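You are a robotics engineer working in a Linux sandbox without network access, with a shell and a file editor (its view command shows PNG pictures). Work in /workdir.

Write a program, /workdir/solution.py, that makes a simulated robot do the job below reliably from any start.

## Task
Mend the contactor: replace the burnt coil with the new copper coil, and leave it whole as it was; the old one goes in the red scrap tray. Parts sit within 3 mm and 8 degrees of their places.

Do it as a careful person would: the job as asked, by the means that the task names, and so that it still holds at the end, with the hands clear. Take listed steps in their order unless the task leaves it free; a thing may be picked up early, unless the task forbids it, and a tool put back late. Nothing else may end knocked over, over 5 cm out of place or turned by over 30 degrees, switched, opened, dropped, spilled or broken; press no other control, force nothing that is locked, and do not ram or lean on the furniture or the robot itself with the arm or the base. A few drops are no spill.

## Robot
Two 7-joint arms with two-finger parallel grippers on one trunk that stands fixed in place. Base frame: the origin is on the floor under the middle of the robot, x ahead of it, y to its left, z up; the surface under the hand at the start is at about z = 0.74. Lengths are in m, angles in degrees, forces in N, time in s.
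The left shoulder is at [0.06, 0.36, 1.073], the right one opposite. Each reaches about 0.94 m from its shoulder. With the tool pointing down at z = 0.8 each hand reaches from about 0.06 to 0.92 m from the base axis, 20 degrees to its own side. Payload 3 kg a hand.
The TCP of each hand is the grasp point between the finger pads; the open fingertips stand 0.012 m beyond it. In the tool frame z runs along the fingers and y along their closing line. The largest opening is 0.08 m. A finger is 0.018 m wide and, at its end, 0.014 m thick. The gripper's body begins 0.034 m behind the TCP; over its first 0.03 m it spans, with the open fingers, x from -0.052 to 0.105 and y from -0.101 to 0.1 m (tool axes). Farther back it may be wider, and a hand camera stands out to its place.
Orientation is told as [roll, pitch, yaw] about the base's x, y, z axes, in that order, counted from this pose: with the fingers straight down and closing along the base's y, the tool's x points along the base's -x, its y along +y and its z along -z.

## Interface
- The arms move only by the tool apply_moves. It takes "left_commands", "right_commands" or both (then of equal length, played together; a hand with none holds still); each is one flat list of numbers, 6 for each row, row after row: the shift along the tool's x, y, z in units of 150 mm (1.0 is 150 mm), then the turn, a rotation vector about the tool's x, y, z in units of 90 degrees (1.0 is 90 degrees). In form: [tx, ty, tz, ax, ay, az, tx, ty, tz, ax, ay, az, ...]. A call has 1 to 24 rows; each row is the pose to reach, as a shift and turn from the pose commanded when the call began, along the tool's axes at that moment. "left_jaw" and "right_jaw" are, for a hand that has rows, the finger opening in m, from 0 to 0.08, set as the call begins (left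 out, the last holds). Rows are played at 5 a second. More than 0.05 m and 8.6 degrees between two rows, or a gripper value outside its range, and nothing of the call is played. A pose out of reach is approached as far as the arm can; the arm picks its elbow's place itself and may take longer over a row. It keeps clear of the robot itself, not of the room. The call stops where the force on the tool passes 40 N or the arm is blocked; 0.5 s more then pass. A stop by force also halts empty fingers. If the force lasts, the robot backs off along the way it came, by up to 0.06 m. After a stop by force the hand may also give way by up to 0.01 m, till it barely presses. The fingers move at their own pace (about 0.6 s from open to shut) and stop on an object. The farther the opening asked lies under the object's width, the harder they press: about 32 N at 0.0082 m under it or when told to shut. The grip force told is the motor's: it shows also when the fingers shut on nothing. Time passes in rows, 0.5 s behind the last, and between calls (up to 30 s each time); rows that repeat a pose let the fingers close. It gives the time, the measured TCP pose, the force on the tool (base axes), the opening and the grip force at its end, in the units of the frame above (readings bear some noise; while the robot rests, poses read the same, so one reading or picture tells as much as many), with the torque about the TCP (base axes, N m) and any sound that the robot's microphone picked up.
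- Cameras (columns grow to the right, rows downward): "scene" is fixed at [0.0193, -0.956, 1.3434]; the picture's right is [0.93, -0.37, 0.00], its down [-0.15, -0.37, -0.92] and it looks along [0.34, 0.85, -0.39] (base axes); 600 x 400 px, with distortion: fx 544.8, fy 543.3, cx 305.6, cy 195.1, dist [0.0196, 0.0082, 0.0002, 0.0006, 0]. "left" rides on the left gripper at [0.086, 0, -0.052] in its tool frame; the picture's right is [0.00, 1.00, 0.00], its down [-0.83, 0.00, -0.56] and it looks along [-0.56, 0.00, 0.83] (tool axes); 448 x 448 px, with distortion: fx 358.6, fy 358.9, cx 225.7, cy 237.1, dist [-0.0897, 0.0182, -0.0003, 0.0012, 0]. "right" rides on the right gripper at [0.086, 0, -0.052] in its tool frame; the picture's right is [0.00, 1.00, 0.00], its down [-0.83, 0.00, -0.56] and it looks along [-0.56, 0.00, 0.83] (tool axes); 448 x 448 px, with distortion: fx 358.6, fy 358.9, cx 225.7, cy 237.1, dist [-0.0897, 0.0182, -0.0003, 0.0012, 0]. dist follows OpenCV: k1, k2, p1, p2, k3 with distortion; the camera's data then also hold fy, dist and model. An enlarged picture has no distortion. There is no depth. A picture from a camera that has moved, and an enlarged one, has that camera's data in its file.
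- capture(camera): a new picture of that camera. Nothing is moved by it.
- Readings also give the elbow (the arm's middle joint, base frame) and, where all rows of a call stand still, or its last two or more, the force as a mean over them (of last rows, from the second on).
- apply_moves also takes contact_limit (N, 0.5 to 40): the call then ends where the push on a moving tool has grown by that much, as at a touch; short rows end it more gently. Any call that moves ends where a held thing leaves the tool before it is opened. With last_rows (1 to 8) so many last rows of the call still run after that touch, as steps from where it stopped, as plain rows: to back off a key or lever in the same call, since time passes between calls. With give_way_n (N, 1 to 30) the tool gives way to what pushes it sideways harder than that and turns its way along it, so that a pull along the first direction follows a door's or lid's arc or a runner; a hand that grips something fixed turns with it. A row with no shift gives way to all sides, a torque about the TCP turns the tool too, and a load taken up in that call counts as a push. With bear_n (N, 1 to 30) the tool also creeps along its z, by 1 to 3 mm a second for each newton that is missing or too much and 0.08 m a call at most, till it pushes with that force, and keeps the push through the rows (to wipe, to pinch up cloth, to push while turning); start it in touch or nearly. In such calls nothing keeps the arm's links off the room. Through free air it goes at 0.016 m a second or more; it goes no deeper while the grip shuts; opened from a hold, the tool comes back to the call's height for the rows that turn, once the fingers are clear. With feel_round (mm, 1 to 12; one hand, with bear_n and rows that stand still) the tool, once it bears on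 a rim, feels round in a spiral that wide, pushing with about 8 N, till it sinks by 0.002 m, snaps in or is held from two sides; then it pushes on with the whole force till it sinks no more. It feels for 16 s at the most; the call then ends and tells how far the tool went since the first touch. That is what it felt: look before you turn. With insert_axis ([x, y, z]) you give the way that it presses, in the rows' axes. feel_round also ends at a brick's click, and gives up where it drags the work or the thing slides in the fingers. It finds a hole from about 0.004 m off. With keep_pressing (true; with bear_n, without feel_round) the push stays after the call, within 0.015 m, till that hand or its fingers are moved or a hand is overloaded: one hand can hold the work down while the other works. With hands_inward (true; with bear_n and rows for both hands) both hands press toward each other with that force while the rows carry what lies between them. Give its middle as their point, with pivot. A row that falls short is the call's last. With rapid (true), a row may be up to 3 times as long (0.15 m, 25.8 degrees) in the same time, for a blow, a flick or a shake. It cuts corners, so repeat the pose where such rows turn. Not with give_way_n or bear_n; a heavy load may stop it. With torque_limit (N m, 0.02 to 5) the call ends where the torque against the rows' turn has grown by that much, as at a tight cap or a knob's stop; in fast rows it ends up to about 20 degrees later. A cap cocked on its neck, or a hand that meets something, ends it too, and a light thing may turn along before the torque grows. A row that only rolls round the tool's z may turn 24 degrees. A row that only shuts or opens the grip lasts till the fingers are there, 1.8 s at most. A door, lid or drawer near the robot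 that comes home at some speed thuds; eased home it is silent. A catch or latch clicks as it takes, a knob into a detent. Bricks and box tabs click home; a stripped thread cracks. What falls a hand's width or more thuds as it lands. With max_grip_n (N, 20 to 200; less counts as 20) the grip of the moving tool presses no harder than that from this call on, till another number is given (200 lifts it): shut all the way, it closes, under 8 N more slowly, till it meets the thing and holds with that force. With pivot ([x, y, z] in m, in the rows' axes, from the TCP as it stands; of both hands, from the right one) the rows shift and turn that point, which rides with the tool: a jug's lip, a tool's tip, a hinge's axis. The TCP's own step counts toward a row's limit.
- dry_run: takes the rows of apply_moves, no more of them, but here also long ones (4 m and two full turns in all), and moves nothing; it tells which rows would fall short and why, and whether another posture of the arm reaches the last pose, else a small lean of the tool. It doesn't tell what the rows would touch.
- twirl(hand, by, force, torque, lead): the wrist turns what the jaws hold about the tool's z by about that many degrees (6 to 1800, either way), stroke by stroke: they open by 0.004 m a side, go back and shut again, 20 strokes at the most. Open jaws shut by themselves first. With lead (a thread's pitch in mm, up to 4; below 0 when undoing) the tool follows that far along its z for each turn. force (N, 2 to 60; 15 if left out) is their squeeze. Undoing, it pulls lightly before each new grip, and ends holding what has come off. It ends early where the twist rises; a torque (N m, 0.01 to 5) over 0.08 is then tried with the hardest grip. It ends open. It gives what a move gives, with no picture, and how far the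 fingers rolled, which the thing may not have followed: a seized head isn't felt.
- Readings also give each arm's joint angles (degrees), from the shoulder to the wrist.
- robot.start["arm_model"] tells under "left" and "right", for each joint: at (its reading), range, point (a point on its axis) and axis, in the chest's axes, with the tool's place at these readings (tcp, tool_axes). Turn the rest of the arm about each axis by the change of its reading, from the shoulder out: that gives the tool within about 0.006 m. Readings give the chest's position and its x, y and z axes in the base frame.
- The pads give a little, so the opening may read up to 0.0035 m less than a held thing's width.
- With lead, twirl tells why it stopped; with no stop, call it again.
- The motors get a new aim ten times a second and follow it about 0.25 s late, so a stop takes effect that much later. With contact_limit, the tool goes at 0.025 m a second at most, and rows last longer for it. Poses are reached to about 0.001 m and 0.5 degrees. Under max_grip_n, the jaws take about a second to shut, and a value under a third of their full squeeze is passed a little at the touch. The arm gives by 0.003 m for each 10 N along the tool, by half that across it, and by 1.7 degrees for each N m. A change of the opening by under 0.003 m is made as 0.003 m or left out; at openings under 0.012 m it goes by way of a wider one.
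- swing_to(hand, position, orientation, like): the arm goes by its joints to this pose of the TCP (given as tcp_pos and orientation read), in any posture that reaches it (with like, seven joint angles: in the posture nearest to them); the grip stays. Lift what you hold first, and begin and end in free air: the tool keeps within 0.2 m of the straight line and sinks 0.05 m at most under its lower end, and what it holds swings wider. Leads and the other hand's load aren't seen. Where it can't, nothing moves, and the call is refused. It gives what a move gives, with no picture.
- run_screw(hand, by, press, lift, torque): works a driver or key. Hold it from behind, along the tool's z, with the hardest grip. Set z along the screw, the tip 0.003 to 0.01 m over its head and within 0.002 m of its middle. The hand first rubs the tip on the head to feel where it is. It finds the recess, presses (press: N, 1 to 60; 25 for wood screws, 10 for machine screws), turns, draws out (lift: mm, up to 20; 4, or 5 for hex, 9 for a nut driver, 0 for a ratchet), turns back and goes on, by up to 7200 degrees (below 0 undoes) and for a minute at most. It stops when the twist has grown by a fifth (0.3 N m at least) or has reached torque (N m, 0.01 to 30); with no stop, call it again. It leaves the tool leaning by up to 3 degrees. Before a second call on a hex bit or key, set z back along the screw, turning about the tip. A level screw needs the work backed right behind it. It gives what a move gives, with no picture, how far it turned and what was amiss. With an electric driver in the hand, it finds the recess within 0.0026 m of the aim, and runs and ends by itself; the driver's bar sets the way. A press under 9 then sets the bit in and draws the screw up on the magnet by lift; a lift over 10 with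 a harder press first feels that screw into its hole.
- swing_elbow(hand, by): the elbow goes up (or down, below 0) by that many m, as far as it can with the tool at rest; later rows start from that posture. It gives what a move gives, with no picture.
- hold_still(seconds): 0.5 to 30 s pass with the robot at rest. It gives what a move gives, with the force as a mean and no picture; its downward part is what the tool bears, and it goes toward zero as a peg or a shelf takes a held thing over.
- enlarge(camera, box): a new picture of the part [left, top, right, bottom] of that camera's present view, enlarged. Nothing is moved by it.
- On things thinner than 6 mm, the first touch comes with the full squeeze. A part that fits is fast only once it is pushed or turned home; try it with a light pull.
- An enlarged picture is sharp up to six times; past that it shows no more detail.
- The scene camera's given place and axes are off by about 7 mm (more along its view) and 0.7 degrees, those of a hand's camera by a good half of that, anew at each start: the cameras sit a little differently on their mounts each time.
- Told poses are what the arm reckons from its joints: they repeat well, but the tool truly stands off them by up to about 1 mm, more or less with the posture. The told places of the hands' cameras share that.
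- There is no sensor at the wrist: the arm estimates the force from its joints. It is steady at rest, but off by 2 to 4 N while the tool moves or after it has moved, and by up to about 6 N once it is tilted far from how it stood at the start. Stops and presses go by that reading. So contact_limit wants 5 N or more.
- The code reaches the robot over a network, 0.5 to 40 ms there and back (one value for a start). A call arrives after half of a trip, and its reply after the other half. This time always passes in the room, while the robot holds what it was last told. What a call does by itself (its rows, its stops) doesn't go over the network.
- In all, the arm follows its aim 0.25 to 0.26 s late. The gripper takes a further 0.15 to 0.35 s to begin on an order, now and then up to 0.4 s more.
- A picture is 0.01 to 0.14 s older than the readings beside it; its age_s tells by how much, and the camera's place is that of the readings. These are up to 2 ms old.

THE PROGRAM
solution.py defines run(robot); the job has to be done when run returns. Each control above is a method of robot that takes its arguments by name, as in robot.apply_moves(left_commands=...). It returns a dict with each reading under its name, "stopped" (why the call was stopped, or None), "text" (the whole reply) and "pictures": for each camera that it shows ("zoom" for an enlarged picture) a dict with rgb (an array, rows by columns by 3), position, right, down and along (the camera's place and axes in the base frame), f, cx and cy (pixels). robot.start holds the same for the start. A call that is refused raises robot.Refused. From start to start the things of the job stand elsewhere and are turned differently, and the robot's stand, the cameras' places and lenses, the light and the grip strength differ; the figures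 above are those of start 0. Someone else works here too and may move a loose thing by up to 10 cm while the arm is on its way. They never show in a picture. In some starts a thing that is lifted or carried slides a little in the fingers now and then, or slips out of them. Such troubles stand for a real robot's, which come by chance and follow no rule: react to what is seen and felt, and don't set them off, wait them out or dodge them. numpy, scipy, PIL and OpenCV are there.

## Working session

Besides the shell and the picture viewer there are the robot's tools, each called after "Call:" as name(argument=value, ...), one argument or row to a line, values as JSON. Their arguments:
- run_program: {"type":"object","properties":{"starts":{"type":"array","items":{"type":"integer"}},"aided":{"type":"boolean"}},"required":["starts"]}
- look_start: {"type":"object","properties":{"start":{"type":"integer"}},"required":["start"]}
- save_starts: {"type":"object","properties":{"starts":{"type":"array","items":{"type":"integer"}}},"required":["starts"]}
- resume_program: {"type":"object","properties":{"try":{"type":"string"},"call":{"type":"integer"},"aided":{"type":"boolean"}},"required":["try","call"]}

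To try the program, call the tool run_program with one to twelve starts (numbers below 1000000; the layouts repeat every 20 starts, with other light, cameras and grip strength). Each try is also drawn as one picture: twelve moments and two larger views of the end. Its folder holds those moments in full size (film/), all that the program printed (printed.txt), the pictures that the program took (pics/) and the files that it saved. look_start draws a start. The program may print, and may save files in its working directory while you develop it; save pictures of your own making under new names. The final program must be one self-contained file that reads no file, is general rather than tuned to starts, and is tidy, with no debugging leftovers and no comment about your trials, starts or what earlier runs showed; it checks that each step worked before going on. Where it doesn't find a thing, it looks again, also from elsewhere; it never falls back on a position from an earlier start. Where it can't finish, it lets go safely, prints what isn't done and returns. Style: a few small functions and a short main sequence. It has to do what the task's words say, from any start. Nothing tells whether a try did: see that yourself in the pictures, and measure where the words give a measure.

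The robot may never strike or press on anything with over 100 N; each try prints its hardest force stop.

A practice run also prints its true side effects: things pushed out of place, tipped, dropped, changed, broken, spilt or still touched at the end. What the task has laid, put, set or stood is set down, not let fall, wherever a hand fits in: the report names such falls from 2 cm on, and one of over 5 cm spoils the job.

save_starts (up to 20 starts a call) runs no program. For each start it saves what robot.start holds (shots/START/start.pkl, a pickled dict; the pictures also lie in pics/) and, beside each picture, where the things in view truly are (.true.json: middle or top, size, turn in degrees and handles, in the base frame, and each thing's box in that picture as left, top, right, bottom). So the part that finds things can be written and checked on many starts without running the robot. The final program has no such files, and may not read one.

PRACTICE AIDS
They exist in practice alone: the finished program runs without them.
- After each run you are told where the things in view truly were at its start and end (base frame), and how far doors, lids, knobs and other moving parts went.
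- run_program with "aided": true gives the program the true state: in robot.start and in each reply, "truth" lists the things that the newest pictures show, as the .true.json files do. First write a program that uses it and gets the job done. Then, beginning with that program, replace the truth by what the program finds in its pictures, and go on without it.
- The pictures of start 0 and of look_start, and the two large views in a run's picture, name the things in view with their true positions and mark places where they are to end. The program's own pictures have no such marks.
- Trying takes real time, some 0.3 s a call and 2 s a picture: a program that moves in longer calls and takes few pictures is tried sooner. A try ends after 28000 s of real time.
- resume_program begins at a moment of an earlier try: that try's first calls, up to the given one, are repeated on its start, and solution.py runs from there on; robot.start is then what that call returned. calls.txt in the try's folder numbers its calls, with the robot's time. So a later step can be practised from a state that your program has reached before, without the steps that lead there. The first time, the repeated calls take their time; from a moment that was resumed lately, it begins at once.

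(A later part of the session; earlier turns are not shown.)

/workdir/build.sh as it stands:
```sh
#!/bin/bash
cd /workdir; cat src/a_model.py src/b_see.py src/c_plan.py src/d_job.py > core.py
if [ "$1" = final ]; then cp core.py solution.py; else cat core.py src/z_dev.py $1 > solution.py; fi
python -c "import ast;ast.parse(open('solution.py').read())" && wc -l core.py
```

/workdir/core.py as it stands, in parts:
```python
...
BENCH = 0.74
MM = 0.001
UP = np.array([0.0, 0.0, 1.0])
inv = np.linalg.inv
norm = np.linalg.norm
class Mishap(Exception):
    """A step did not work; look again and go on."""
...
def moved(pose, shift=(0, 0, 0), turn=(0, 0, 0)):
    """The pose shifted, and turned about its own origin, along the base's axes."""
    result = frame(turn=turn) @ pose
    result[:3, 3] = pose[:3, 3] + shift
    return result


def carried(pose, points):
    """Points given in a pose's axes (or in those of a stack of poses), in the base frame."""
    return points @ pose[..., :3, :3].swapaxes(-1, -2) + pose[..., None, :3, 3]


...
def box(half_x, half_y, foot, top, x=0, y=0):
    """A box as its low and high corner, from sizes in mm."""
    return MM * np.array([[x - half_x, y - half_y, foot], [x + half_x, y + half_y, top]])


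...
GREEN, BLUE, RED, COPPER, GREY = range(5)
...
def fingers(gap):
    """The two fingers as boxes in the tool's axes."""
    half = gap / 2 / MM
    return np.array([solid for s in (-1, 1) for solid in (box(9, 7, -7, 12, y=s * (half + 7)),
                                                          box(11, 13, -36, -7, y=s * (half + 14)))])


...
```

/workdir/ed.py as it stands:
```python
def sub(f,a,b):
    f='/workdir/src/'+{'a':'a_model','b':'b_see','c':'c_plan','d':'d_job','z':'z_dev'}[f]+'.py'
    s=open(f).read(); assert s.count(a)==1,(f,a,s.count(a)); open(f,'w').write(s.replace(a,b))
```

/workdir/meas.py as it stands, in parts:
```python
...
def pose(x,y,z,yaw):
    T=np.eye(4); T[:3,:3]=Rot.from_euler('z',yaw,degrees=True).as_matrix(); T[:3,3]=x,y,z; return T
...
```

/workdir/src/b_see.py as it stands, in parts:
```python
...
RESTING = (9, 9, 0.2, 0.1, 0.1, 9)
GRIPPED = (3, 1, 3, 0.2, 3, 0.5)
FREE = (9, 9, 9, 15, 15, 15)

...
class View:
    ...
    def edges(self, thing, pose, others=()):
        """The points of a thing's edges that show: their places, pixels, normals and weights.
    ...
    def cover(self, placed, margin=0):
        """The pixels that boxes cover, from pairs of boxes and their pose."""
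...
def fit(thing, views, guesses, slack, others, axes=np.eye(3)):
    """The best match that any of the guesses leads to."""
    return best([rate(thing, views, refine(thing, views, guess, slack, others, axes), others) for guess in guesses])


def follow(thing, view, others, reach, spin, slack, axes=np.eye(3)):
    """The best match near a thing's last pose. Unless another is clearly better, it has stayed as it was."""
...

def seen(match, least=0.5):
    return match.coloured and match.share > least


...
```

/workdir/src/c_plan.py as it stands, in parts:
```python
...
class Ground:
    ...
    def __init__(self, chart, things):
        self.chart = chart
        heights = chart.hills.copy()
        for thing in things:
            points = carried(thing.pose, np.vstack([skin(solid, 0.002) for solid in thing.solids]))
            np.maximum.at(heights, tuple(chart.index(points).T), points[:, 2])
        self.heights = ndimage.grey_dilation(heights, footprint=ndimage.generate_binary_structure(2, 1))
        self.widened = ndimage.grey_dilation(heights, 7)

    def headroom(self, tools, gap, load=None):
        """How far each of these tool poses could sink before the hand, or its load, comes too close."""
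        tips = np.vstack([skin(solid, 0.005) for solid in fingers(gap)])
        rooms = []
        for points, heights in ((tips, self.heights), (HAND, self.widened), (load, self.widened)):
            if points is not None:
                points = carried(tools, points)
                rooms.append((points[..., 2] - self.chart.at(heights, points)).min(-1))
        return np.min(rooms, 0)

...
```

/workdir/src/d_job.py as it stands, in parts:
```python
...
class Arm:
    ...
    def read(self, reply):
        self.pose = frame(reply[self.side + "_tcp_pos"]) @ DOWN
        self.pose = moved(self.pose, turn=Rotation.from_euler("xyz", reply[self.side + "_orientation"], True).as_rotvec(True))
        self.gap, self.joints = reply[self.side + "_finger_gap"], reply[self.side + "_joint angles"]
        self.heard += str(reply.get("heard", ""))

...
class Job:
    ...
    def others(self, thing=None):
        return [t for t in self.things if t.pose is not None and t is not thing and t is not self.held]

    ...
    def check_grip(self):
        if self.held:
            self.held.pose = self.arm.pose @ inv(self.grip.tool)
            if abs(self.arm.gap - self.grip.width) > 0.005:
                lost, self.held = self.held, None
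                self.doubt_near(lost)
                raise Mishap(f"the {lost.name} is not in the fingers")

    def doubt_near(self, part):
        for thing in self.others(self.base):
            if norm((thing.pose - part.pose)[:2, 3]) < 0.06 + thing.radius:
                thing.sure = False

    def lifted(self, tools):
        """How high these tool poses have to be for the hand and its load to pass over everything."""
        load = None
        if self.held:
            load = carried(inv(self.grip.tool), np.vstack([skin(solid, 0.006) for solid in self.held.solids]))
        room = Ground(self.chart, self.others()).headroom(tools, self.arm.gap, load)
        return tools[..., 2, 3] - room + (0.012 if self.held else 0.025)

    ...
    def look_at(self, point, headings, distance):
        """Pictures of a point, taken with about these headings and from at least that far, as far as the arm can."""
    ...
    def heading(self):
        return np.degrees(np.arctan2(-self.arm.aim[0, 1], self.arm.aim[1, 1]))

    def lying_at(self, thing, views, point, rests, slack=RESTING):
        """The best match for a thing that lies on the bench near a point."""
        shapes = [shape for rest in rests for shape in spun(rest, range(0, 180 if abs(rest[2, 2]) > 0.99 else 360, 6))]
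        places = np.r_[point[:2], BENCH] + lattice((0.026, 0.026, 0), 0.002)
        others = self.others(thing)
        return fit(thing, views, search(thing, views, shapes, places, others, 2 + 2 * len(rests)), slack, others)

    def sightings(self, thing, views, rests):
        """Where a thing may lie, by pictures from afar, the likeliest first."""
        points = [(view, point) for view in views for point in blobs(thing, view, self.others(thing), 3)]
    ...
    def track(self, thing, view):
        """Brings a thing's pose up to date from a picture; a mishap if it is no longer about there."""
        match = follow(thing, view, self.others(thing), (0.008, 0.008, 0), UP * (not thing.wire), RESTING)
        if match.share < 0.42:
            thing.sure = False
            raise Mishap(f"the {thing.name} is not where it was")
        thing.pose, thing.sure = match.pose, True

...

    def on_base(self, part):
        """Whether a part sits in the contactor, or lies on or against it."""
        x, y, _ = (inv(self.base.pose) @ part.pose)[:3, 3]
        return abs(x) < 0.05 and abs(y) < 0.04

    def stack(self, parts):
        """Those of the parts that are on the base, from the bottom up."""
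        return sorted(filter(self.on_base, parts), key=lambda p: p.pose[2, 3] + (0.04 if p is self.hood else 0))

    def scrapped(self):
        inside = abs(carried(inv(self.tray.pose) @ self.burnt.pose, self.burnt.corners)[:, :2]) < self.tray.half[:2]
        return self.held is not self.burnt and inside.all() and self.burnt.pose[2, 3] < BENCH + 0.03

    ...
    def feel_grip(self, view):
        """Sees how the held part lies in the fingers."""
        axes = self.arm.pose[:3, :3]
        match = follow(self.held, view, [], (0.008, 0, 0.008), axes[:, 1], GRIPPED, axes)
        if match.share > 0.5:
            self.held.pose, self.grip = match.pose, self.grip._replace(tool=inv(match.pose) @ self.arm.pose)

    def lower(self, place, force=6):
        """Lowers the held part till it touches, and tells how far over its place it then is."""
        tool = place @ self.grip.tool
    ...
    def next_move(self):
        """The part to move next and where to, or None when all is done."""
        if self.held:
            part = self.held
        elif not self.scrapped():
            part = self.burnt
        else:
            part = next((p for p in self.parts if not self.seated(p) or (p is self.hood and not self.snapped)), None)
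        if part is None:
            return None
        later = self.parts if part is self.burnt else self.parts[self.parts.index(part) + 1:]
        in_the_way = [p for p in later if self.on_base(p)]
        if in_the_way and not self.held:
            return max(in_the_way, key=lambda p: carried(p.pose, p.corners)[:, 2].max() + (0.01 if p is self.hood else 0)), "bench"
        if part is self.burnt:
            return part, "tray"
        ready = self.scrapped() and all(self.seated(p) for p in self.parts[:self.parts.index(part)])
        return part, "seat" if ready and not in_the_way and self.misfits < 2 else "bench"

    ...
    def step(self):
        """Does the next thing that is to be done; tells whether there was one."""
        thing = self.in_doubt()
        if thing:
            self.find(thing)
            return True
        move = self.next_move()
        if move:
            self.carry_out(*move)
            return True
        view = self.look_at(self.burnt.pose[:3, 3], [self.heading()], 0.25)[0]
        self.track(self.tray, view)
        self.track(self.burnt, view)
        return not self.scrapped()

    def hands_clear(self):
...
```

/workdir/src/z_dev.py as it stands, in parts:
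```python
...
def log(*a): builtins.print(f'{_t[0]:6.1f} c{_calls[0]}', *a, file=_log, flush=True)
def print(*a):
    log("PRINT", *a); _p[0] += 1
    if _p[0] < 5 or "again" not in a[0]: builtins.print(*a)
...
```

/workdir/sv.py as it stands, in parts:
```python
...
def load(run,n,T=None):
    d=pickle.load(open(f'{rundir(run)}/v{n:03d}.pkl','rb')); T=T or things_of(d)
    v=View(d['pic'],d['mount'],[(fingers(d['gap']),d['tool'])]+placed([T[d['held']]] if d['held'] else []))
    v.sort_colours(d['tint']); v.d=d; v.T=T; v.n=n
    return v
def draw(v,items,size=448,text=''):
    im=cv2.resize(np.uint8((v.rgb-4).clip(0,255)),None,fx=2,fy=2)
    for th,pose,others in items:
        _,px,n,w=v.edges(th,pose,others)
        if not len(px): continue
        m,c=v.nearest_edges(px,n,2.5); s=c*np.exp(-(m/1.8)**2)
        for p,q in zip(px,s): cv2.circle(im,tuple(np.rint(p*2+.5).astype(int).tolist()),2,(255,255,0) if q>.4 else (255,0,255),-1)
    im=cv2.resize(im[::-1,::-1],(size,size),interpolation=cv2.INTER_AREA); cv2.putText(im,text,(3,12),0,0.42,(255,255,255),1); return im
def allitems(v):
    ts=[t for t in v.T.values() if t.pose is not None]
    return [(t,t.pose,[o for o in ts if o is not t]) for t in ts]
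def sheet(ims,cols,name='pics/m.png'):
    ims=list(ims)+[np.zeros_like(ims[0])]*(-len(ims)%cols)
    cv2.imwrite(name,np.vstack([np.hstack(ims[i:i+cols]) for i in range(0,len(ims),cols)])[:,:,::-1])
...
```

```bash
cd /workdir && cat > t_feel3.py <<'E'
from sv import *
N={'hood': 'contactor hood', 'carrier': 'blue contact carrier', 'core': 'moving core', 'spring': 'return spring', 'burnt coil': 'burnt coil', 'new coil': 'copper coil'}
H=pickle.load(open('held.pkl','rb'))
def old(h,v,axes): return follow(h,v,[],(0.008,0,0.008),axes[:,1],GRIPPED,axes)
def new(h,v,axes,m0=0.04,m1=0.006):
    down=-axes@(axes[2]*(1,0,1)); p=h.pose
    slid=[fit(h,[v],[moved(p,down*k*0.002)],(1.5,1,1 if k else 0.4,0.2,0.4,0.5),[],axes) for k in range(0,10)]
    k=np.argmax([m.support-(m0+m1*2*i)*abs(m.support)*(i>0) for i,m in enumerate(slid)])
    h.pose=slid[k].pose if k else p
    m=old(h,v,axes); h.pose=p
    return m
rng=np.random.default_rng(0); res=collections.defaultdict(list)
for i,(r,n,name,e,tt,bt) in enumerate(H):
    odd=abs(e[2])>1.8 or norm(e[:2])>2.2
    if not odd and i%3: continue
    v=load(r,n); h=v.T[name]; axes=v.d['tool'][:3,:3]; c=np.array(v.d['truth'][N[name]]['centre']); p=h.pose
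    if bt>5: continue
    for s in ([0] if odd else [0,3,6,12]):
        h.pose=moved(p,UP*s*MM); row=[]
        for f in (old,new):
            m=f(h,v,axes); q=m.pose if m.share>0.5 else h.pose; er=(q[:3,3]-c)*1000
            res[name,s,f.__name__].append(norm(er)); row.append((np.round(er,1).tolist(),round(m.share,2)))
        if odd: print(r[5:],n,name,np.round(e,1),*row)
for k in sorted(res): a=np.array(res[k]); print(k,len(a),'med %.1f'%np.median(a),'>2.5:',(a>2.5).sum(),'>5:',(a>5).sum())
E
time python t_feel3.py
```

```text
018_start12 45 carrier [0.2 0.6 1.8] ([-0.0, 1.0, 0.8], 0.73) ([-0.1, -0.3, -0.2], 0.77)
019_start16 21 core [-0.   0.9  2.1] ([-0.2, -0.6, -1.6], 0.83) ([-0.3, -0.2, -1.3], 0.83)
020_start44 33 burnt coil [-0.  -2.4  0.5] ([0.3, -1.4, 0.7], 0.74) ([0.3, -1.4, 0.7], 0.74)
020_start47 46 carrier [-0.  -0.3 11.7] ([-0.4, 4.7, 2.4], 0.52) ([-0.6, -0.3, 0.4], 0.8)
020_start47 47 carrier [-0.6  4.5  1.5] ([-0.6, -0.8, 0.2], 0.77) ([-0.6, -0.8, 0.2], 0.77)
021_start41 38 new coil [-0.9 -2.8  0.3] ([-0.8, -0.7, 0.2], 0.8) ([-0.8, -0.7, 0.2], 0.8)
022_start52 59 hood [ 0.2 -0.1 11.7] ([-0.3, 0.2, -0.3], 0.87) ([-0.3, 0.2, -0.3], 0.88)
022_start56 21 core [-0.8 -1.5  2.4] ([-1.1, -3.6, -2.4], 0.74) ([-1.3, -1.5, 0.4], 0.81)
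023_start50 21 core [1.  0.1 4.8] ([0.8, -1.2, -0.2], 0.9) ([0.9, -0.4, 0.5], 0.92)
023_start50 55 core [ 0.3 -2.   3.2] ([0.2, -1.7, 3.0], 0.93) ([0.2, -1.7, 3.0], 0.93)
023_start53 59 core [-0.2  0.3  2.1] ([-0.3, 0.1, 2.2], 0.72) ([-0.3, 0.1, 2.2], 0.72)
023_start53 61 core [-0.3 -1.3  1.9] ([-0.1, -1.2, 1.9], 0.72) ([-0.1, -1.2, 1.9], 0.72)
023_start53 70 core [-0.   0.7  1.9] ([0.3, 0.7, 1.8], 0.72) ([0.3, 0.7, 1.8], 0.72)
023_start53 79 core [0.9 0.3 1.9] ([0.9, 0.4, 1.9], 0.73) ([0.9, 0.4, 1.9], 0.73)
023_start53 80 core [ 0.3 -0.4  2.2] ([-0.1, -0.5, 2.1], 0.71) ([-0.1, -0.5, 2.1], 0.71)
023_start53 81 core [-1.4  0.3  1.9] ([-1.0, 0.1, 2.0], 0.71) ([-1.0, 0.1, 2.0], 0.71)
023_start53 96 core [-0.6  0.1  2. ] ([-0.1, 0.4, 1.9], 0.71) ([-0.1, 0.4, 1.9], 0.71)
023_start53 98 core [-0.7 -0.6  1.9] ([-0.7, -0.6, 1.9], 0.71) ([-0.7, -0.6, 1.9], 0.71)
024_start53 39 spring [-0.4  0.   3. ] ([-0.7, -4.9, -3.9], 0.67) ([0.1, 0.4, 0.2], 0.75)
024_start58 75 hood [ 0.2  1.  -1.8] ([0.2, 0.7, -1.9], 0.77) ([0.2, 0.7, -1.9], 0.77)
024_start66 53 hood [ 1.5 -8.6 13.3] ([1.1, -1.2, 1.3], 0.58) ([1.5, -8.6, 13.3], 0.39)
024_start68 62 hood [-0.1 -0.   1.9] ([0.2, -0.2, 1.3], 0.89) ([0.2, -0.2, 1.3], 0.89)
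('burnt coil', 0, 'new') 26 med 0.7 >2.5: 0 >5: 0
('burnt coil', 0, 'old') 26 med 0.7 >2.5: 0 >5: 0
('burnt coil', 3, 'new') 25 med 0.7 >2.5: 0 >5: 0
('burnt coil', 3, 'old') 25 med 2.0 >2.5: 12 >5: 9
('burnt coil', 6, 'new') 25 med 0.7 >2.5: 0 >5: 0
('burnt coil', 6, 'old') 25 med 0.9 >2.5: 5 >5: 4
('burnt coil', 12, 'new') 25 med 0.7 >2.5: 0 >5: 0
('burnt coil', 12, 'old') 25 med 11.6 >2.5: 18 >5: 15
('carrier', 0, 'new') 53 med 0.9 >2.5: 0 >5: 0
('carrier', 0, 'old') 53 med 0.9 >2.5: 1 >5: 1
('carrier', 3, 'new') 50 med 0.9 >2.5: 0 >5: 0
('carrier', 3, 'old') 50 med 1.1 >2.5: 0 >5: 0
('carrier', 6, 'new') 50 med 0.9 >2.5: 0 >5: 0
('carrier', 6, 'old') 50 med 1.3 >2.5: 0 >5: 0
('carrier', 12, 'new') 50 med 0.9 >2.5: 0 >5: 0
('carrier', 12, 'old') 50 med 1.4 >2.5: 18 >5: 12
('core', 0, 'new') 58 med 1.3 >2.5: 2 >5: 0
('core', 0, 'old') 58 med 1.3 >2.5: 2 >5: 0
('core', 3, 'new') 46 med 1.3 >2.5: 0 >5: 0
('core', 3, 'old') 46 med 1.9 >2.5: 6 >5: 0
('core', 6, 'new') 46 med 1.2 >2.5: 1 >5: 0
('core', 6, 'old') 46 med 1.6 >2.5: 1 >5: 0
('core', 12, 'new') 46 med 1.2 >2.5: 1 >5: 0
('core', 12, 'old') 46 med 1.3 >2.5: 7 >5: 3
('hood', 0, 'new') 74 med 0.8 >2.5: 1 >5: 1
('hood', 0, 'old') 74 med 0.8 >2.5: 0 >5: 0
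('hood', 3, 'new') 70 med 0.8 >2.5: 0 >5: 0
('hood', 3, 'old') 70 med 2.1 >2.5: 12 >5: 0
('hood', 6, 'new') 70 med 0.8 >2.5: 0 >5: 0
('hood', 6, 'old') 70 med 1.1 >2.5: 28 >5: 28
('hood', 12, 'new') 70 med 0.8 >2.5: 0 >5: 0
('hood', 12, 'old') 70 med 0.9 >2.5: 13 >5: 13
('new coil', 0, 'new') 20 med 0.8 >2.5: 0 >5: 0
('new coil', 0, 'old') 20 med 0.8 >2.5: 0 >5: 0
('new coil', 3, 'new') 19 med 0.8 >2.5: 0 >5: 0
('new coil', 3, 'old') 19 med 5.6 >2.5: 16 >5: 13
('new coil', 6, 'new') 19 med 0.8 >2.5: 0 >5: 0
('new coil', 6, 'old') 19 med 3.9 >2.5: 11 >5: 7
('new coil', 12, 'new') 19 med 0.8 >2.5: 0 >5: 0
('new coil', 12, 'old') 19 med 3.3 >2.5: 15 >5: 0
('spring', 0, 'new') 50 med 0.9 >2.5: 1 >5: 1
('spring', 0, 'old') 50 med 0.9 >2.5: 3 >5: 3
('spring', 3, 'new') 49 med 1.0 >2.5: 0 >5: 0
('spring', 3, 'old') 49 med 7.0 >2.5: 47 >5: 39
('spring', 6, 'new') 49 med 0.9 >2.5: 1 >5: 0
('spring', 6, 'old') 49 med 3.9 >2.5: 38 >5: 12
('spring', 12, 'new') 49 med 0.9 >2.5: 1 >5: 0
('spring', 12, 'old') 49 med 4.2 >2.5: 39 >5: 17
real	3m31.163s
user	5m32.540s
sys	0m2.666s
```

```bash
cd /workdir && cat > t_knob.py <<'E'
from sv import *
import re
res=[];ims=[]
for r in sorted(sum([glob.glob(f'runs/{a}_*') for a in sys.argv[1:]],[])):
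    L=open(r+'/log.txt').read()
    if 'is mended' not in L: continue
    n=int(re.findall(r'follow v(\d+) hood  ',L)[-1]); v=load(r,n); c=v.T['carrier']; hood=v.T['hood']
    knob=box(5,4,80.5,83)-hood.half*UP
    m=v.cover([(knob[None],hood.pose)])&~v.cover(v.riders)
    s=(v.colour[m]==BLUE).mean() if m.any() else -1
    res.append((round(s,2),int(m.sum()),r[5:],n))
res.sort(); print(res[:8],res[len(res)//2],len(res))
sheet([draw(load('runs/'+r,n),[],448,r) for _,_,r,n in res[:3]],3)
E
python t_knob.py 017 018 019 020 021 022 023 024
```

```text
[(-1, 0, '017_start1', 48), (-1, 0, '017_start6', 48), (0.0, 238, '017_start3', 48), (0.0, 365, '017_start5', 48), (0.0, 437, '017_start2', 48), (0.0, 614, '024_start66', 55), (0.75, 601, '024_start58', 76), (0.79, 614, '022_start54', 56)] (0.9, 592, '020_start43', 59) 54
```

View /workdir/pics/m.png

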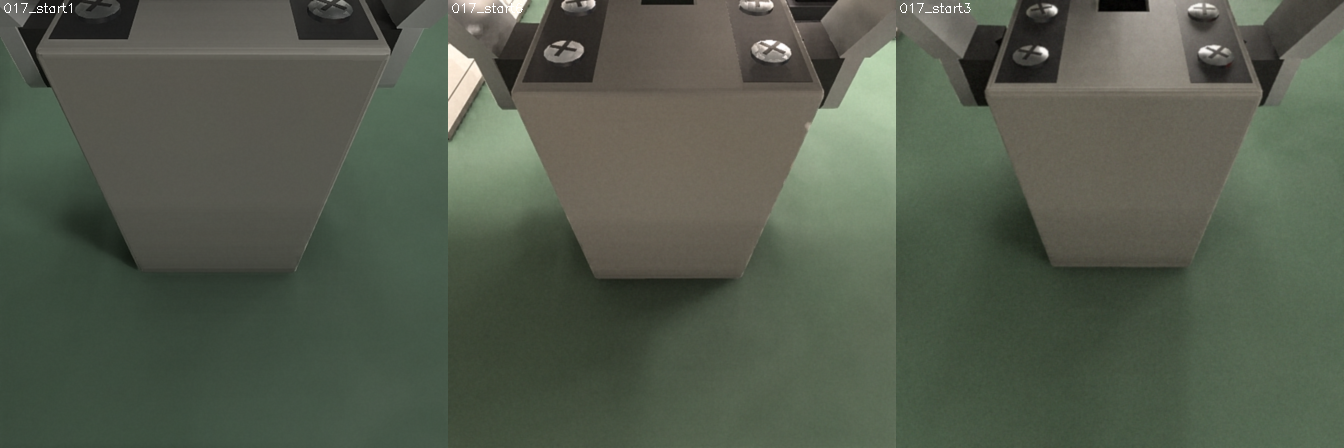

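```bash
cd /workdir && cat > e1.py <<'E'
from ed import sub
sub('b','''GRIPPED = (3, 1, 3, 0.2, 3, 0.5)
''','''SLID = (1.5, 1, 1, 0.2, 0.4, 0.5)
GRIPPED = (3, 1, 3, 0.2, 3, 0.5)
''')
sub('b','''def seen(match, least=0.5):''','''def slid_down(thing, view, axes):
    """Where a held thing is, if it has done no more than slide down between the fingers."""
    down = -MM * axes @ (axes[2] * (1, 0, 1))
    matches = {way: fit(thing, [view], [moved(thing.pose, way * down)], SLID, [], axes) for way in range(0, 20, 2)}
    way = max(matches, key=lambda way: matches[way].support * (0.96 - 0.006 * way if way else 1))
    return matches[way].pose if way else thing.pose


def seen(match, least=0.5):''')
sub('d','''        axes = self.arm.pose[:3, :3]
        match = follow(self.held, view, [], (0.008, 0, 0.008), axes[:, 1], GRIPPED, axes)
        if match.share > 0.5:
            self.held.pose, self.grip = match.pose, self.grip._replace(tool=inv(match.pose) @ self.arm.pose)
''','''        axes = self.arm.pose[:3, :3]
        self.held.pose = slid_down(self.held, view, axes)
        match = follow(self.held, view, [], (0.008, 0, 0.008), axes[:, 1], GRIPPED, axes)
        if match.share > 0.5:
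            self.grip = self.grip._replace(tool=inv(match.pose) @ self.arm.pose)
        self.check_grip()
''')
sub('c','''        self.widened = ndimage.grey_dilation(heights, 7)
''','''        self.widened = ndimage.grey_dilation(heights, 7)
        self.padded = self.widened + 0.014 * (self.widened > BENCH)     # a load may slide down in the fingers
''')
sub('c','(load, self.widened)','(load, self.padded)')
sub('d','(0.012 if self.held else 0.025)','(0.016 if self.held else 0.025)')
sub('d','''        view = self.look_at(self.burnt.pose[:3, 3], [self.heading()], 0.25)[0]
        self.track(self.tray, view)
        self.track(self.burnt, view)
        return not self.scrapped()
''','''        self.check_contactor()
        view = self.look_at(self.burnt.pose[:3, 3], [self.heading()], 0.25)[0]
        self.track(self.tray, view)
        self.track(self.burnt, view)
        return not self.scrapped()

    def check_contactor(self):
        """If all is right under the hood, the carrier's blue knob stands in its window; else it has to come off."""
        knob = box(5, 4, 80.5, 83) - self.hood.half * UP
        view = self.look_at(self.hood.pose[:3, 3] + self.hood.half * UP, [self.heading()], 0.18)[0]
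        self.track(self.hood, view)
        colours = view.colour[view.cover([([knob], self.hood.pose)])]
        if np.count_nonzero(colours == BLUE) < 0.3 * len(colours):
            self.snapped, self.misfits = False, 2
            self.doubt_near(self.hood)
            raise Mishap("the carrier's knob does not show in the hood's window")
''')
E
PYTHONPATH=. python e1.py && ./build.sh && grep -n -E "PRINT|PLAN|FIND|found|truth moved|follow.*hood" runs/024_start63/log.txt | cut -c1-190 | sed -n 1,200p | tail -42
```

```text
1229 core.py
91: 426.9 c198   found burnt coil [490.2, 131.9, 772.7] yaw 90.1 tilt 0.1 | err [0.2, 0.9, -0.3] true yaw -90.0 tilt 0
92: 426.9 c198 PLAN burnt coil tray -> tray cost 2.0 [457.7, -113.1, 758.0] yaw 90.1 tilt 0.0 cpu 150
95: 434.6 c203 PRINT Trying again: the burnt coil is not where it was.
96: 435.6 c204 FIND burnt coil
98: 447.1 c211   found burnt coil [490.3, 131.9, 772.9] yaw 90.5 tilt 0.0 | err [0.3, 0.9, -0.1] true yaw -90.0 tilt 0
99: 447.1 c211 PLAN burnt coil tray -> tray cost 2.0 [457.7, -113.1, 758.0] yaw 90.5 tilt 0.0 cpu 168
102: 468.8 c216 PRINT Trying again: the burnt coil is not where it was.
103: 469.9 c217 FIND burnt coil
107: 482.3 c225   found burnt coil [490.2, 131.8, 772.8] yaw 90.4 tilt 0.1 | err [0.2, 0.8, -0.2] true yaw -90.0 tilt 0
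108: 482.3 c225 PLAN burnt coil tray -> tray cost 2.0 [457.7, -113.1, 758.0] yaw 90.4 tilt 0.0 cpu 187
111: 504.8 c230 PRINT Trying again: the burnt coil is not where it was.
112: 505.9 c231 FIND burnt coil
114: 517.3 c238   found burnt coil [490.1, 132.0, 772.9] yaw 90.4 tilt 0.0 | err [0.1, 1.0, -0.1] true yaw -90.0 tilt 0
115: 517.3 c238 PLAN burnt coil tray -> tray cost 2.5 [457.7, -113.1, 758.0] yaw 90.4 tilt 0.0 cpu 205
118: 539.3 c243 PRINT Trying again: the burnt coil is not where it was.
119: 540.4 c244 FIND burnt coil
121: 551.9 c251   found burnt coil [490.3, 131.9, 772.9] yaw 90.2 tilt 0.0 | err [0.3, 0.9, -0.1] true yaw -90.0 tilt 0
122: 551.9 c251 PLAN burnt coil tray -> tray cost 2.5 [457.7, -113.1, 758.0] yaw 90.2 tilt 0.0 cpu 224
125: 574.2 c256 PRINT Trying again: the burnt coil is not where it was.
126: 575.3 c257 FIND burnt coil
128: 586.9 c264   found burnt coil [490.1, 131.9, 772.9] yaw 90.3 tilt 0.0 | err [0.1, 0.9, -0.1] true yaw -90.0 tilt 0
129: 586.9 c264 PLAN burnt coil tray -> tray cost 2.5 [457.7, -113.1, 758.0] yaw 90.3 tilt 0.0 cpu 228
132: 594.1 c269 PRINT Trying again: the burnt coil is not where it was.
133: 595.1 c270 FIND burnt coil
135: 606.7 c277   found burnt coil [490.0, 131.8, 772.8] yaw 90.3 tilt 0.1 | err [-0.0, 0.8, -0.2] true yaw -90.0 tilt 0
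136: 606.7 c277 PLAN burnt coil tray -> tray cost 4.0 [457.7, -113.1, 758.0] yaw 90.3 tilt 0.0 cpu 246
139: 628.3 c282 PRINT Trying again: the burnt coil is not where it was.
140: 629.4 c283 FIND burnt coil
144: 642.0 c291   found burnt coil [490.2, 132.0, 772.9] yaw 90.4 tilt 0.0 | err [0.2, 1.0, -0.1] true yaw -90.0 tilt 0
145: 642.0 c291 PLAN burnt coil tray -> tray cost 4.0 [457.7, -113.1, 758.0] yaw 90.4 tilt 0.0 cpu 264
148: 664.2 c296 PRINT Trying again: the burnt coil is not where it was.
149: 665.2 c297 FIND burnt coil
151: 677.0 c304   found burnt coil [490.3, 131.8, 772.9] yaw 90.4 tilt 0.0 | err [0.3, 0.8, -0.1] true yaw -90.0 tilt 0
152: 677.0 c304 PLAN burnt coil tray -> tray cost 4.0 [457.7, -113.1, 758.0] yaw 90.4 tilt 0.0 cpu 279
155: 696.7 c309 PRINT Trying again: the burnt coil is not where it was.
156: 697.8 c310 FIND burnt coil
158: 709.0 c317   found burnt coil [490.3, 132.0, 772.9] yaw 90.3 tilt 0.0 | err [0.3, 1.0, -0.1] true yaw -90.0 tilt 0
159: 709.0 c317 PLAN burnt coil tray -> tray cost 4.5 [457.7, -113.1, 758.0] yaw 90.3 tilt 0.0 cpu 297
162: 730.1 c322 PRINT Trying again: the burnt coil is not where it was.
163: 731.1 c323 FIND burnt coil
165: 742.3 c330   found burnt coil [490.0, 131.9, 772.9] yaw 90.4 tilt 0.0 | err [0.0, 0.9, -0.1] true yaw -90.0 tilt 0
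166: 742.3 c330 PLAN burnt coil tray -> tray cost 4.5 [457.7, -113.1, 758.0] yaw 90.4 tilt 0.0 cpu 311
```

```bash
cd /workdir && sed -n 92,95p runs/024_start63/log.txt | cut -c1-200; cat > t1.py <<'E'
from sv import *
import re
L=open('runs/024_start63/log.txt').read()
for n in re.findall(r'follow v(\d+) burnt coil',L)[:4]:
    v=load('024_start63',int(n)); t=v.T['burnt coil']; o=[x for x in v.T.values() if x is not t and x.pose is not None]
    print(n,len(v.edges(t,t.pose,o)[0]),len(v.edges(t,t.pose,[])[0]))
ns=[int(n) for n in re.findall(r'follow v(\d+) burnt coil',L)[:2]]
sheet([draw(load('024_start63',n),allitems(load('024_start63',n)),448) for n in ns],2)
E
python t1.py
```

```text
 426.9 c198 PLAN burnt coil tray -> tray cost 2.0 [457.7, -113.1, 758.0] yaw 90.1 tilt 0.0 cpu 150
 431.1 c200   follow v72 burnt coil  1 34 0.71 d [-0.  -0.  -0.1] [490.2, 131.8, 772.6] yaw 90.3 tilt 0.1 | err [0.2, 0.8, -0.4] true yaw -90.0 tilt 0
 434.6 c203   follow v73 burnt coil  1 0 0.0 d [0. 0. 0.] [490.2, 131.8, 772.6] yaw 90.3 tilt 0.1 | err [0.2, 0.8, -0.4] true yaw -90.0 tilt 0
 434.6 c203 PRINT Trying again: the burnt coil is not where it was.
42 153 176
43 0 160
47 162 176
48 0 158
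```

View /workdir/pics/m.png

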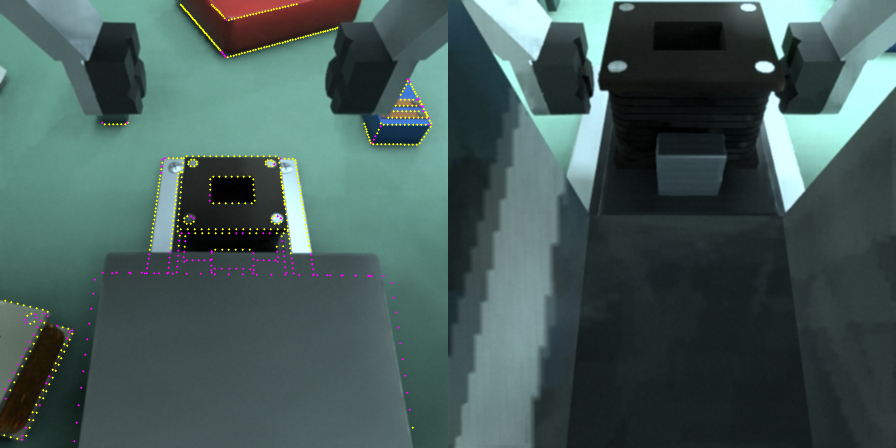

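```bash
cd /workdir && cat > e1.py <<'E'
from ed import sub
sub('d','''    def on_base(self, part):
        """Whether a part sits in the contactor, or lies on or against it."""
        x, y, _ = (inv(self.base.pose) @ part.pose)[:3, 3]
        return abs(x) < 0.05 and abs(y) < 0.04
''','''    def on_base(self, part):
        """Whether a part sits in the contactor or lies on it."""
        x, y, _ = (inv(self.base.pose) @ part.pose)[:3, 3]
        return abs(x) < 0.05 and abs(y) < 0.04

    def against_base(self, part):
        outline = carried(inv(self.base.pose) @ part.pose, part.corners)[:, :2]
        return (abs(outline) < self.base.half[:2] + 0.003).all(1).any()
''')
sub('d','[p for p in later if self.on_base(p)]','[p for p in later if self.on_base(p) or self.against_base(p)]')
sub('d','''        match = follow(thing, view, self.others(thing), (0.008, 0.008, 0), UP * (not thing.wire), RESTING)
        if match.share < 0.42:''','''        others = self.others(thing)
        if len(view.edges(thing, thing.pose, others)[0]) < 5:
            return
        match = follow(thing, view, others, (0.008, 0.008, 0), UP * (not thing.wire), RESTING)
        if match.share < 0.42:''')
E
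PYTHONPATH=. python e1.py && ./build.sh
```

```text
1236 core.py
```

Call:
run_program(
  starts=[71,72,73,74,75,76,77,78,79,80,81,82],
  aided=true,
)

```text
start 71: the program ran to its end; ended at 407 s after 244 calls; force stops 0; side effects: none; picture: runs/025_start71/film.png
truly, at the start (base frame, m): copper coil middle [0.383, 0.127, 0.754], turned -22.0 degrees; blue contact carrier middle [0.49, 0.13, 0.821], turned -90.0 degrees; contactor hood middle [0.49, 0.13, 0.792], turned -90.0 degrees; red scrap tray middle [0.539, -0.047, 0.755], turned -148.0 degrees; leaflet middle [0.806, 0.176, 0.873], turned -100.0 degrees
truly, at the end (base frame, m): blue contact carrier middle [0.49, 0.13, 0.821], turned -90.0 degrees; contactor hood middle [0.49, 0.13, 0.792], turned 90.0 degrees; burnt coil middle [0.541, -0.048, 0.758], turned -90.0 degrees; red scrap tray top [0.539, -0.047, 0.744], turned -148.0 degrees; red scrap tray middle [0.539, -0.047, 0.755], turned -148.0 degrees; leaflet middle [0.806, 0.176, 0.873], turned -100.0 degrees
Trying again: the hood is not in the fingers.
The contactor is mended and the burnt coil is in the scrap tray.

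start 72: the program ran to its end; ended at 312 s after 190 calls; force stops 0; side effects: none; picture: runs/025_start72/film.png
truly, at the start (base frame, m): copper coil middle [0.582, 0.014, 0.754], turned -150.0 degrees; contactor hood middle [0.49, 0.08, 0.792], turned -90.0 degrees; red scrap tray top [0.459, -0.066, 0.744], turned -76.0 degrees; red scrap tray middle [0.459, -0.066, 0.755], turned -76.0 degrees; leaflet middle [0.765, 0.032, 0.873], turned -77.0 degrees
truly, at the end (base frame, m): copper coil middle [0.49, 0.08, 0.773], turned -90.0 degrees; blue contact carrier middle [0.491, 0.08, 0.821], turned -90.0 degrees; contactor hood middle [0.49, 0.08, 0.792], turned -90.0 degrees; burnt coil middle [0.46, -0.066, 0.758], turned -90.0 degrees; red scrap tray top [0.459, -0.066, 0.744], turned -76.0 degrees; red scrap tray middle [0.459, -0.066, 0.755], turned -76.0 degrees; leaflet middle [0.765, 0.032, 0.873], turned -77.0 degrees
The contactor is mended and the burnt coil is in the scrap tray.

start 73: the program ran to its end; ended at 319 s after 198 calls; force stops 0; side effects: none; picture: runs/025_start73/film.png
truly, at the start (base frame, m): copper coil middle [0.559, 0.185, 0.754], turned 23.0 degrees; contactor hood middle [0.49, 0.08, 0.792], turned -90.0 degrees; red scrap tray top [0.45, -0.101, 0.744], turned -111.0 degrees; red scrap tray middle [0.45, -0.101, 0.755], turned -111.0 degrees; leaflet middle [0.793, -0.037, 0.873], turned -69.0 degrees
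truly, at the end (base frame, m): copper coil middle [0.49, 0.08, 0.773], turned 90.0 degrees; contactor hood middle [0.49, 0.08, 0.792], turned -90.0 degrees; burnt coil middle [0.45, -0.102, 0.758], turned -90.0 degrees; red scrap tray top [0.45, -0.101, 0.744], turned -111.0 degrees; red scrap tray middle [0.45, -0.101, 0.755], turned -111.0 degrees; leaflet middle [0.793, -0.037, 0.873], turned -69.0 degrees
The contactor is mended and the burnt coil is in the scrap tray.

start 74: the program ran to its end; ended at 325 s after 199 calls; force stops 0; side effects: none; picture: runs/025_start74/film.png
truly, at the start (base frame, m): copper coil middle [0.372, 0.033, 0.754], turned -166.0 degrees; blue contact carrier middle [0.44, 0.13, 0.821], turned -90.0 degrees; contactor hood middle [0.44, 0.13, 0.792], turned -90.0 degrees; red scrap tray top [0.464, -0.105, 0.744], turned 54.0 degrees; red scrap tray middle [0.464, -0.105, 0.755], turned 54.0 degrees; leaflet middle [0.764, 0.043, 0.873], turned -94.0 degrees
truly, at the end (base frame, m): blue contact carrier middle [0.44, 0.13, 0.821], turned -90.0 degrees; contactor hood middle [0.44, 0.13, 0.792], turned -90.0 degrees; burnt coil middle [0.464, -0.107, 0.758], turned -90.0 degrees; red scrap tray top [0.464, -0.105, 0.744], turned 54.0 degrees; red scrap tray middle [0.464, -0.105, 0.755], turned 54.0 degrees; leaflet middle [0.764, 0.043, 0.873], turned -94.0 degrees
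Trying again: the spring is not where it was.
The contactor is mended and the burnt coil is in the scrap tray.

start 75: the program ran to its end; ended at 351 s after 206 calls; force stops 0; side effects: none; picture: runs/025_start75/film.png
truly, at the start (base frame, m): copper coil middle [0.367, 0.185, 0.754], turned -152.0 degrees; blue contact carrier middle [0.44, 0.08, 0.821], turned -90.0 degrees; contactor hood middle [0.44, 0.08, 0.792], turned -90.0 degrees; red scrap tray top [0.453, -0.081, 0.744], turned -124.0 degrees; red scrap tray middle [0.453, -0.081, 0.755], turned -124.0 degrees; leaflet middle [0.662, 0.098, 0.873], turned -89.0 degrees
truly, at the end (base frame, m): blue contact carrier middle [0.44, 0.08, 0.821], turned -90.0 degrees; contactor hood middle [0.44, 0.08, 0.792], turned -90.0 degrees; burnt coil middle [0.455, -0.081, 0.758], turned -90.0 degrees; red scrap tray top [0.453, -0.081, 0.744], turned -124.0 degrees; red scrap tray middle [0.453, -0.081, 0.755], turned -124.0 degrees; leaflet middle [0.662, 0.098, 0.873], turned -89.0 degrees
The contactor is mended and the burnt coil is in the scrap tray.

start 76: the program ran to its end; ended at 358 s after 208 calls; force stops 0; side effects: none; picture: runs/025_start76/film.png
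truly, at the start (base frame, m): copper coil middle [0.591, 0.061, 0.754], turned -28.0 degrees; blue contact carrier middle [0.49, 0.18, 0.821], turned -90.0 degrees; contactor hood middle [0.49, 0.18, 0.792], turned -90.0 degrees; red scrap tray top [0.397, 0.013, 0.744], turned 171.0 degrees; red scrap tray middle [0.397, 0.013, 0.755], turned 171.0 degrees; leaflet middle [0.807, 0.176, 0.873], turned -106.0 degrees
truly, at the end (base frame, m): copper coil middle [0.49, 0.181, 0.773], turned 90.0 degrees; blue contact carrier middle [0.49, 0.181, 0.821], turned -90.0 degrees; contactor hood middle [0.49, 0.18, 0.792], turned -90.0 degrees; burnt coil middle [0.398, 0.013, 0.758], turned -90.0 degrees; red scrap tray top [0.397, 0.013, 0.744], turned 171.0 degrees; red scrap tray middle [0.397, 0.013, 0.755], turned 171.0 degrees
The contactor is mended and the burnt coil is in the scrap tray.

start 77: the program ran to its end; ended at 322 s after 194 calls; force stops 0; side effects: none; picture: runs/025_start77/film.png
truly, at the start (base frame, m): copper coil middle [0.497, 0.019, 0.754], turned 108.0 degrees; blue contact carrier middle [0.44, 0.13, 0.821], turned -90.0 degrees; contactor hood middle [0.44, 0.13, 0.792], turned -90.0 degrees; red scrap tray top [0.376, -0.085, 0.744], turned -112.0 degrees; red scrap tray middle [0.376, -0.085, 0.755], turned -112.0 degrees; leaflet middle [0.741, 0.131, 0.873], turned -73.0 degrees
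truly, at the end (base frame, m): blue contact carrier middle [0.441, 0.13, 0.821], turned -90.0 degrees; contactor hood middle [0.44, 0.13, 0.792], turned -90.0 degrees; burnt coil middle [0.378, -0.086, 0.758], turned -89.0 degrees; red scrap tray top [0.376, -0.085, 0.744], turned -112.0 degrees; red scrap tray middle [0.376, -0.085, 0.755], turned -112.0 degrees; leaflet middle [0.741, 0.131, 0.873], turned -73.0 degrees
The contactor is mended and the burnt coil is in the scrap tray.

start 78: the program ran to its end; ended at 317 s after 188 calls; force stops 0; side effects: none; picture: runs/025_start78/film.png
truly, at the start (base frame, m): copper coil middle [0.554, 0.146, 0.754], turned 37.0 degrees; blue contact carrier middle [0.44, 0.13, 0.821], turned -90.0 degrees; contactor hood middle [0.44, 0.13, 0.792], turned -90.0 degrees; red scrap tray top [0.506, -0.011, 0.744], turned 16.0 degrees; red scrap tray middle [0.506, -0.011, 0.755], turned 16.0 degrees; leaflet middle [0.719, 0.187, 0.873], turned -88.0 degrees
truly, at the end (base frame, m): copper coil middle [0.44, 0.13, 0.773], turned 90.0 degrees; blue contact carrier middle [0.439, 0.131, 0.821], turned -90.0 degrees; contactor hood middle [0.44, 0.13, 0.792], turned -90.0 degrees; burnt coil middle [0.507, -0.011, 0.758], turned -60.0 degrees; red scrap tray top [0.506, -0.011, 0.744], turned 16.0 degrees; red scrap tray middle [0.506, -0.011, 0.755], turned 16.0 degrees; leaflet middle [0.719, 0.187, 0.873], turned -88.0 degrees
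The contactor is mended and the burnt coil is in the scrap tray.

start 79: the program ran to its end; ended at 506 s after 308 calls; force stops 0; side effects: none; picture: runs/025_start79/film.png
truly, at the start (base frame, m): copper coil middle [0.534, 0.239, 0.754], turned 86.0 degrees; blue contact carrier middle [0.54, 0.13, 0.821], turned -90.0 degrees; contactor hood middle [0.54, 0.13, 0.792], turned -90.0 degrees; red scrap tray top [0.47, -0.159, 0.744], turned -129.0 degrees; red scrap tray middle [0.47, -0.159, 0.755], turned -129.0 degrees; leaflet middle [0.761, 0.185, 0.873], turned -96.0 degrees
truly, at the end (base frame, m): copper coil middle [0.541, 0.13, 0.773], turned 90.0 degrees; blue contact carrier middle [0.54, 0.13, 0.821], turned -90.0 degrees; contactor hood middle [0.54, 0.13, 0.792], turned -90.0 degrees; burnt coil middle [0.47, -0.162, 0.758], turned -90.0 degrees; red scrap tray top [0.47, -0.159, 0.744], turned -129.0 degrees; red scrap tray middle [0.47, -0.159, 0.755], turned -129.0 degrees; leaflet middle [0.761, 0.185, 0.873], turned -96.0 degrees
Trying again: the core is not in the fingers.
Trying again: the new coil is not where it was.
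Trying again: the hood is not in the fingers.
The contactor is mended and the burnt coil is in the scrap tray.

start 80: the program ran to its end; ended at 316 s after 188 calls; force stops 0; side effects: none; picture: runs/025_start80/film.png
truly, at the start (base frame, m): copper coil middle [0.396, 0.014, 0.754], turned 74.0 degrees; blue contact carrier middle [0.44, 0.13, 0.821], turned -90.0 degrees; contactor hood middle [0.44, 0.13, 0.792], turned -90.0 degrees; red scrap tray top [0.371, -0.122, 0.744], turned -83.0 degrees; leaflet middle [0.682, 0.102, 0.873], turned -75.0 degrees; red scrap tray middle [0.371, -0.122, 0.755], turned -83.0 degrees
truly, at the end (base frame, m): blue contact carrier middle [0.44, 0.131, 0.821], turned -90.0 degrees; contactor hood middle [0.44, 0.13, 0.792], turned -90.0 degrees; burnt coil middle [0.372, -0.121, 0.758], turned -90.0 degrees; red scrap tray top [0.371, -0.122, 0.744], turned -83.0 degrees; red scrap tray middle [0.371, -0.122, 0.755], turned -83.0 degrees; leaflet middle [0.682, 0.102, 0.873], turned -75.0 degrees
The contactor is mended and the burnt coil is in the scrap tray.

start 81: the program ran to its end; ended at 364 s after 214 calls; force stops 0; side effects: none; picture: runs/025_start81/film.png
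truly, at the start (base frame, m): copper coil middle [0.419, 0.128, 0.754], turned -17.0 degrees; blue contact carrier middle [0.49, 0.08, 0.821], turned -90.0 degrees; contactor hood middle [0.49, 0.08, 0.792], turned -90.0 degrees; red scrap tray top [0.461, -0.132, 0.744], turned -71.0 degrees; red scrap tray middle [0.461, -0.132, 0.755], turned -71.0 degrees; leaflet middle [0.758, 0.086, 0.873], turned -71.0 degrees
truly, at the end (base frame, m): blue contact carrier middle [0.491, 0.081, 0.821], turned -90.0 degrees; contactor hood middle [0.49, 0.08, 0.792], turned -90.0 degrees; burnt coil middle [0.462, -0.131, 0.764], turned -131.0 degrees; red scrap tray top [0.461, -0.132, 0.744], turned -71.0 degrees; red scrap tray middle [0.461, -0.132, 0.755], turned -71.0 degrees; leaflet middle [0.758, 0.086, 0.873], turned -71.0 degrees
Trying again: the burnt coil is not in the fingers.
The contactor is mended and the burnt coil is in the scrap tray.

start 82: the program ran to its end; ended at 310 s after 189 calls; force stops 0; side effects: none; picture: runs/025_start82/film.png
truly, at the start (base frame, m): copper coil middle [0.521, 0.175, 0.754], turned -84.0 degrees; contactor hood middle [0.49, 0.08, 0.792], turned -90.0 degrees; red scrap tray top [0.551, -0.21, 0.744], turned -78.0 degrees; red scrap tray middle [0.551, -0.21, 0.755], turned -78.0 degrees; leaflet middle [0.792, -0.001, 0.873], turned -76.0 degrees
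truly, at the end (base frame, m): copper coil middle [0.49, 0.08, 0.773], turned -90.0 degrees; contactor hood middle [0.49, 0.08, 0.792], turned -90.0 degrees; burnt coil middle [0.551, -0.209, 0.758], turned -90.0 degrees; red scrap tray top [0.551, -0.21, 0.744], turned -78.0 degrees; red scrap tray middle [0.551, -0.21, 0.755], turned -78.0 degrees; leaflet middle [0.792, -0.001, 0.873], turned -76.0 degrees
The contactor is mended and the burnt coil is in the scrap tray.
```

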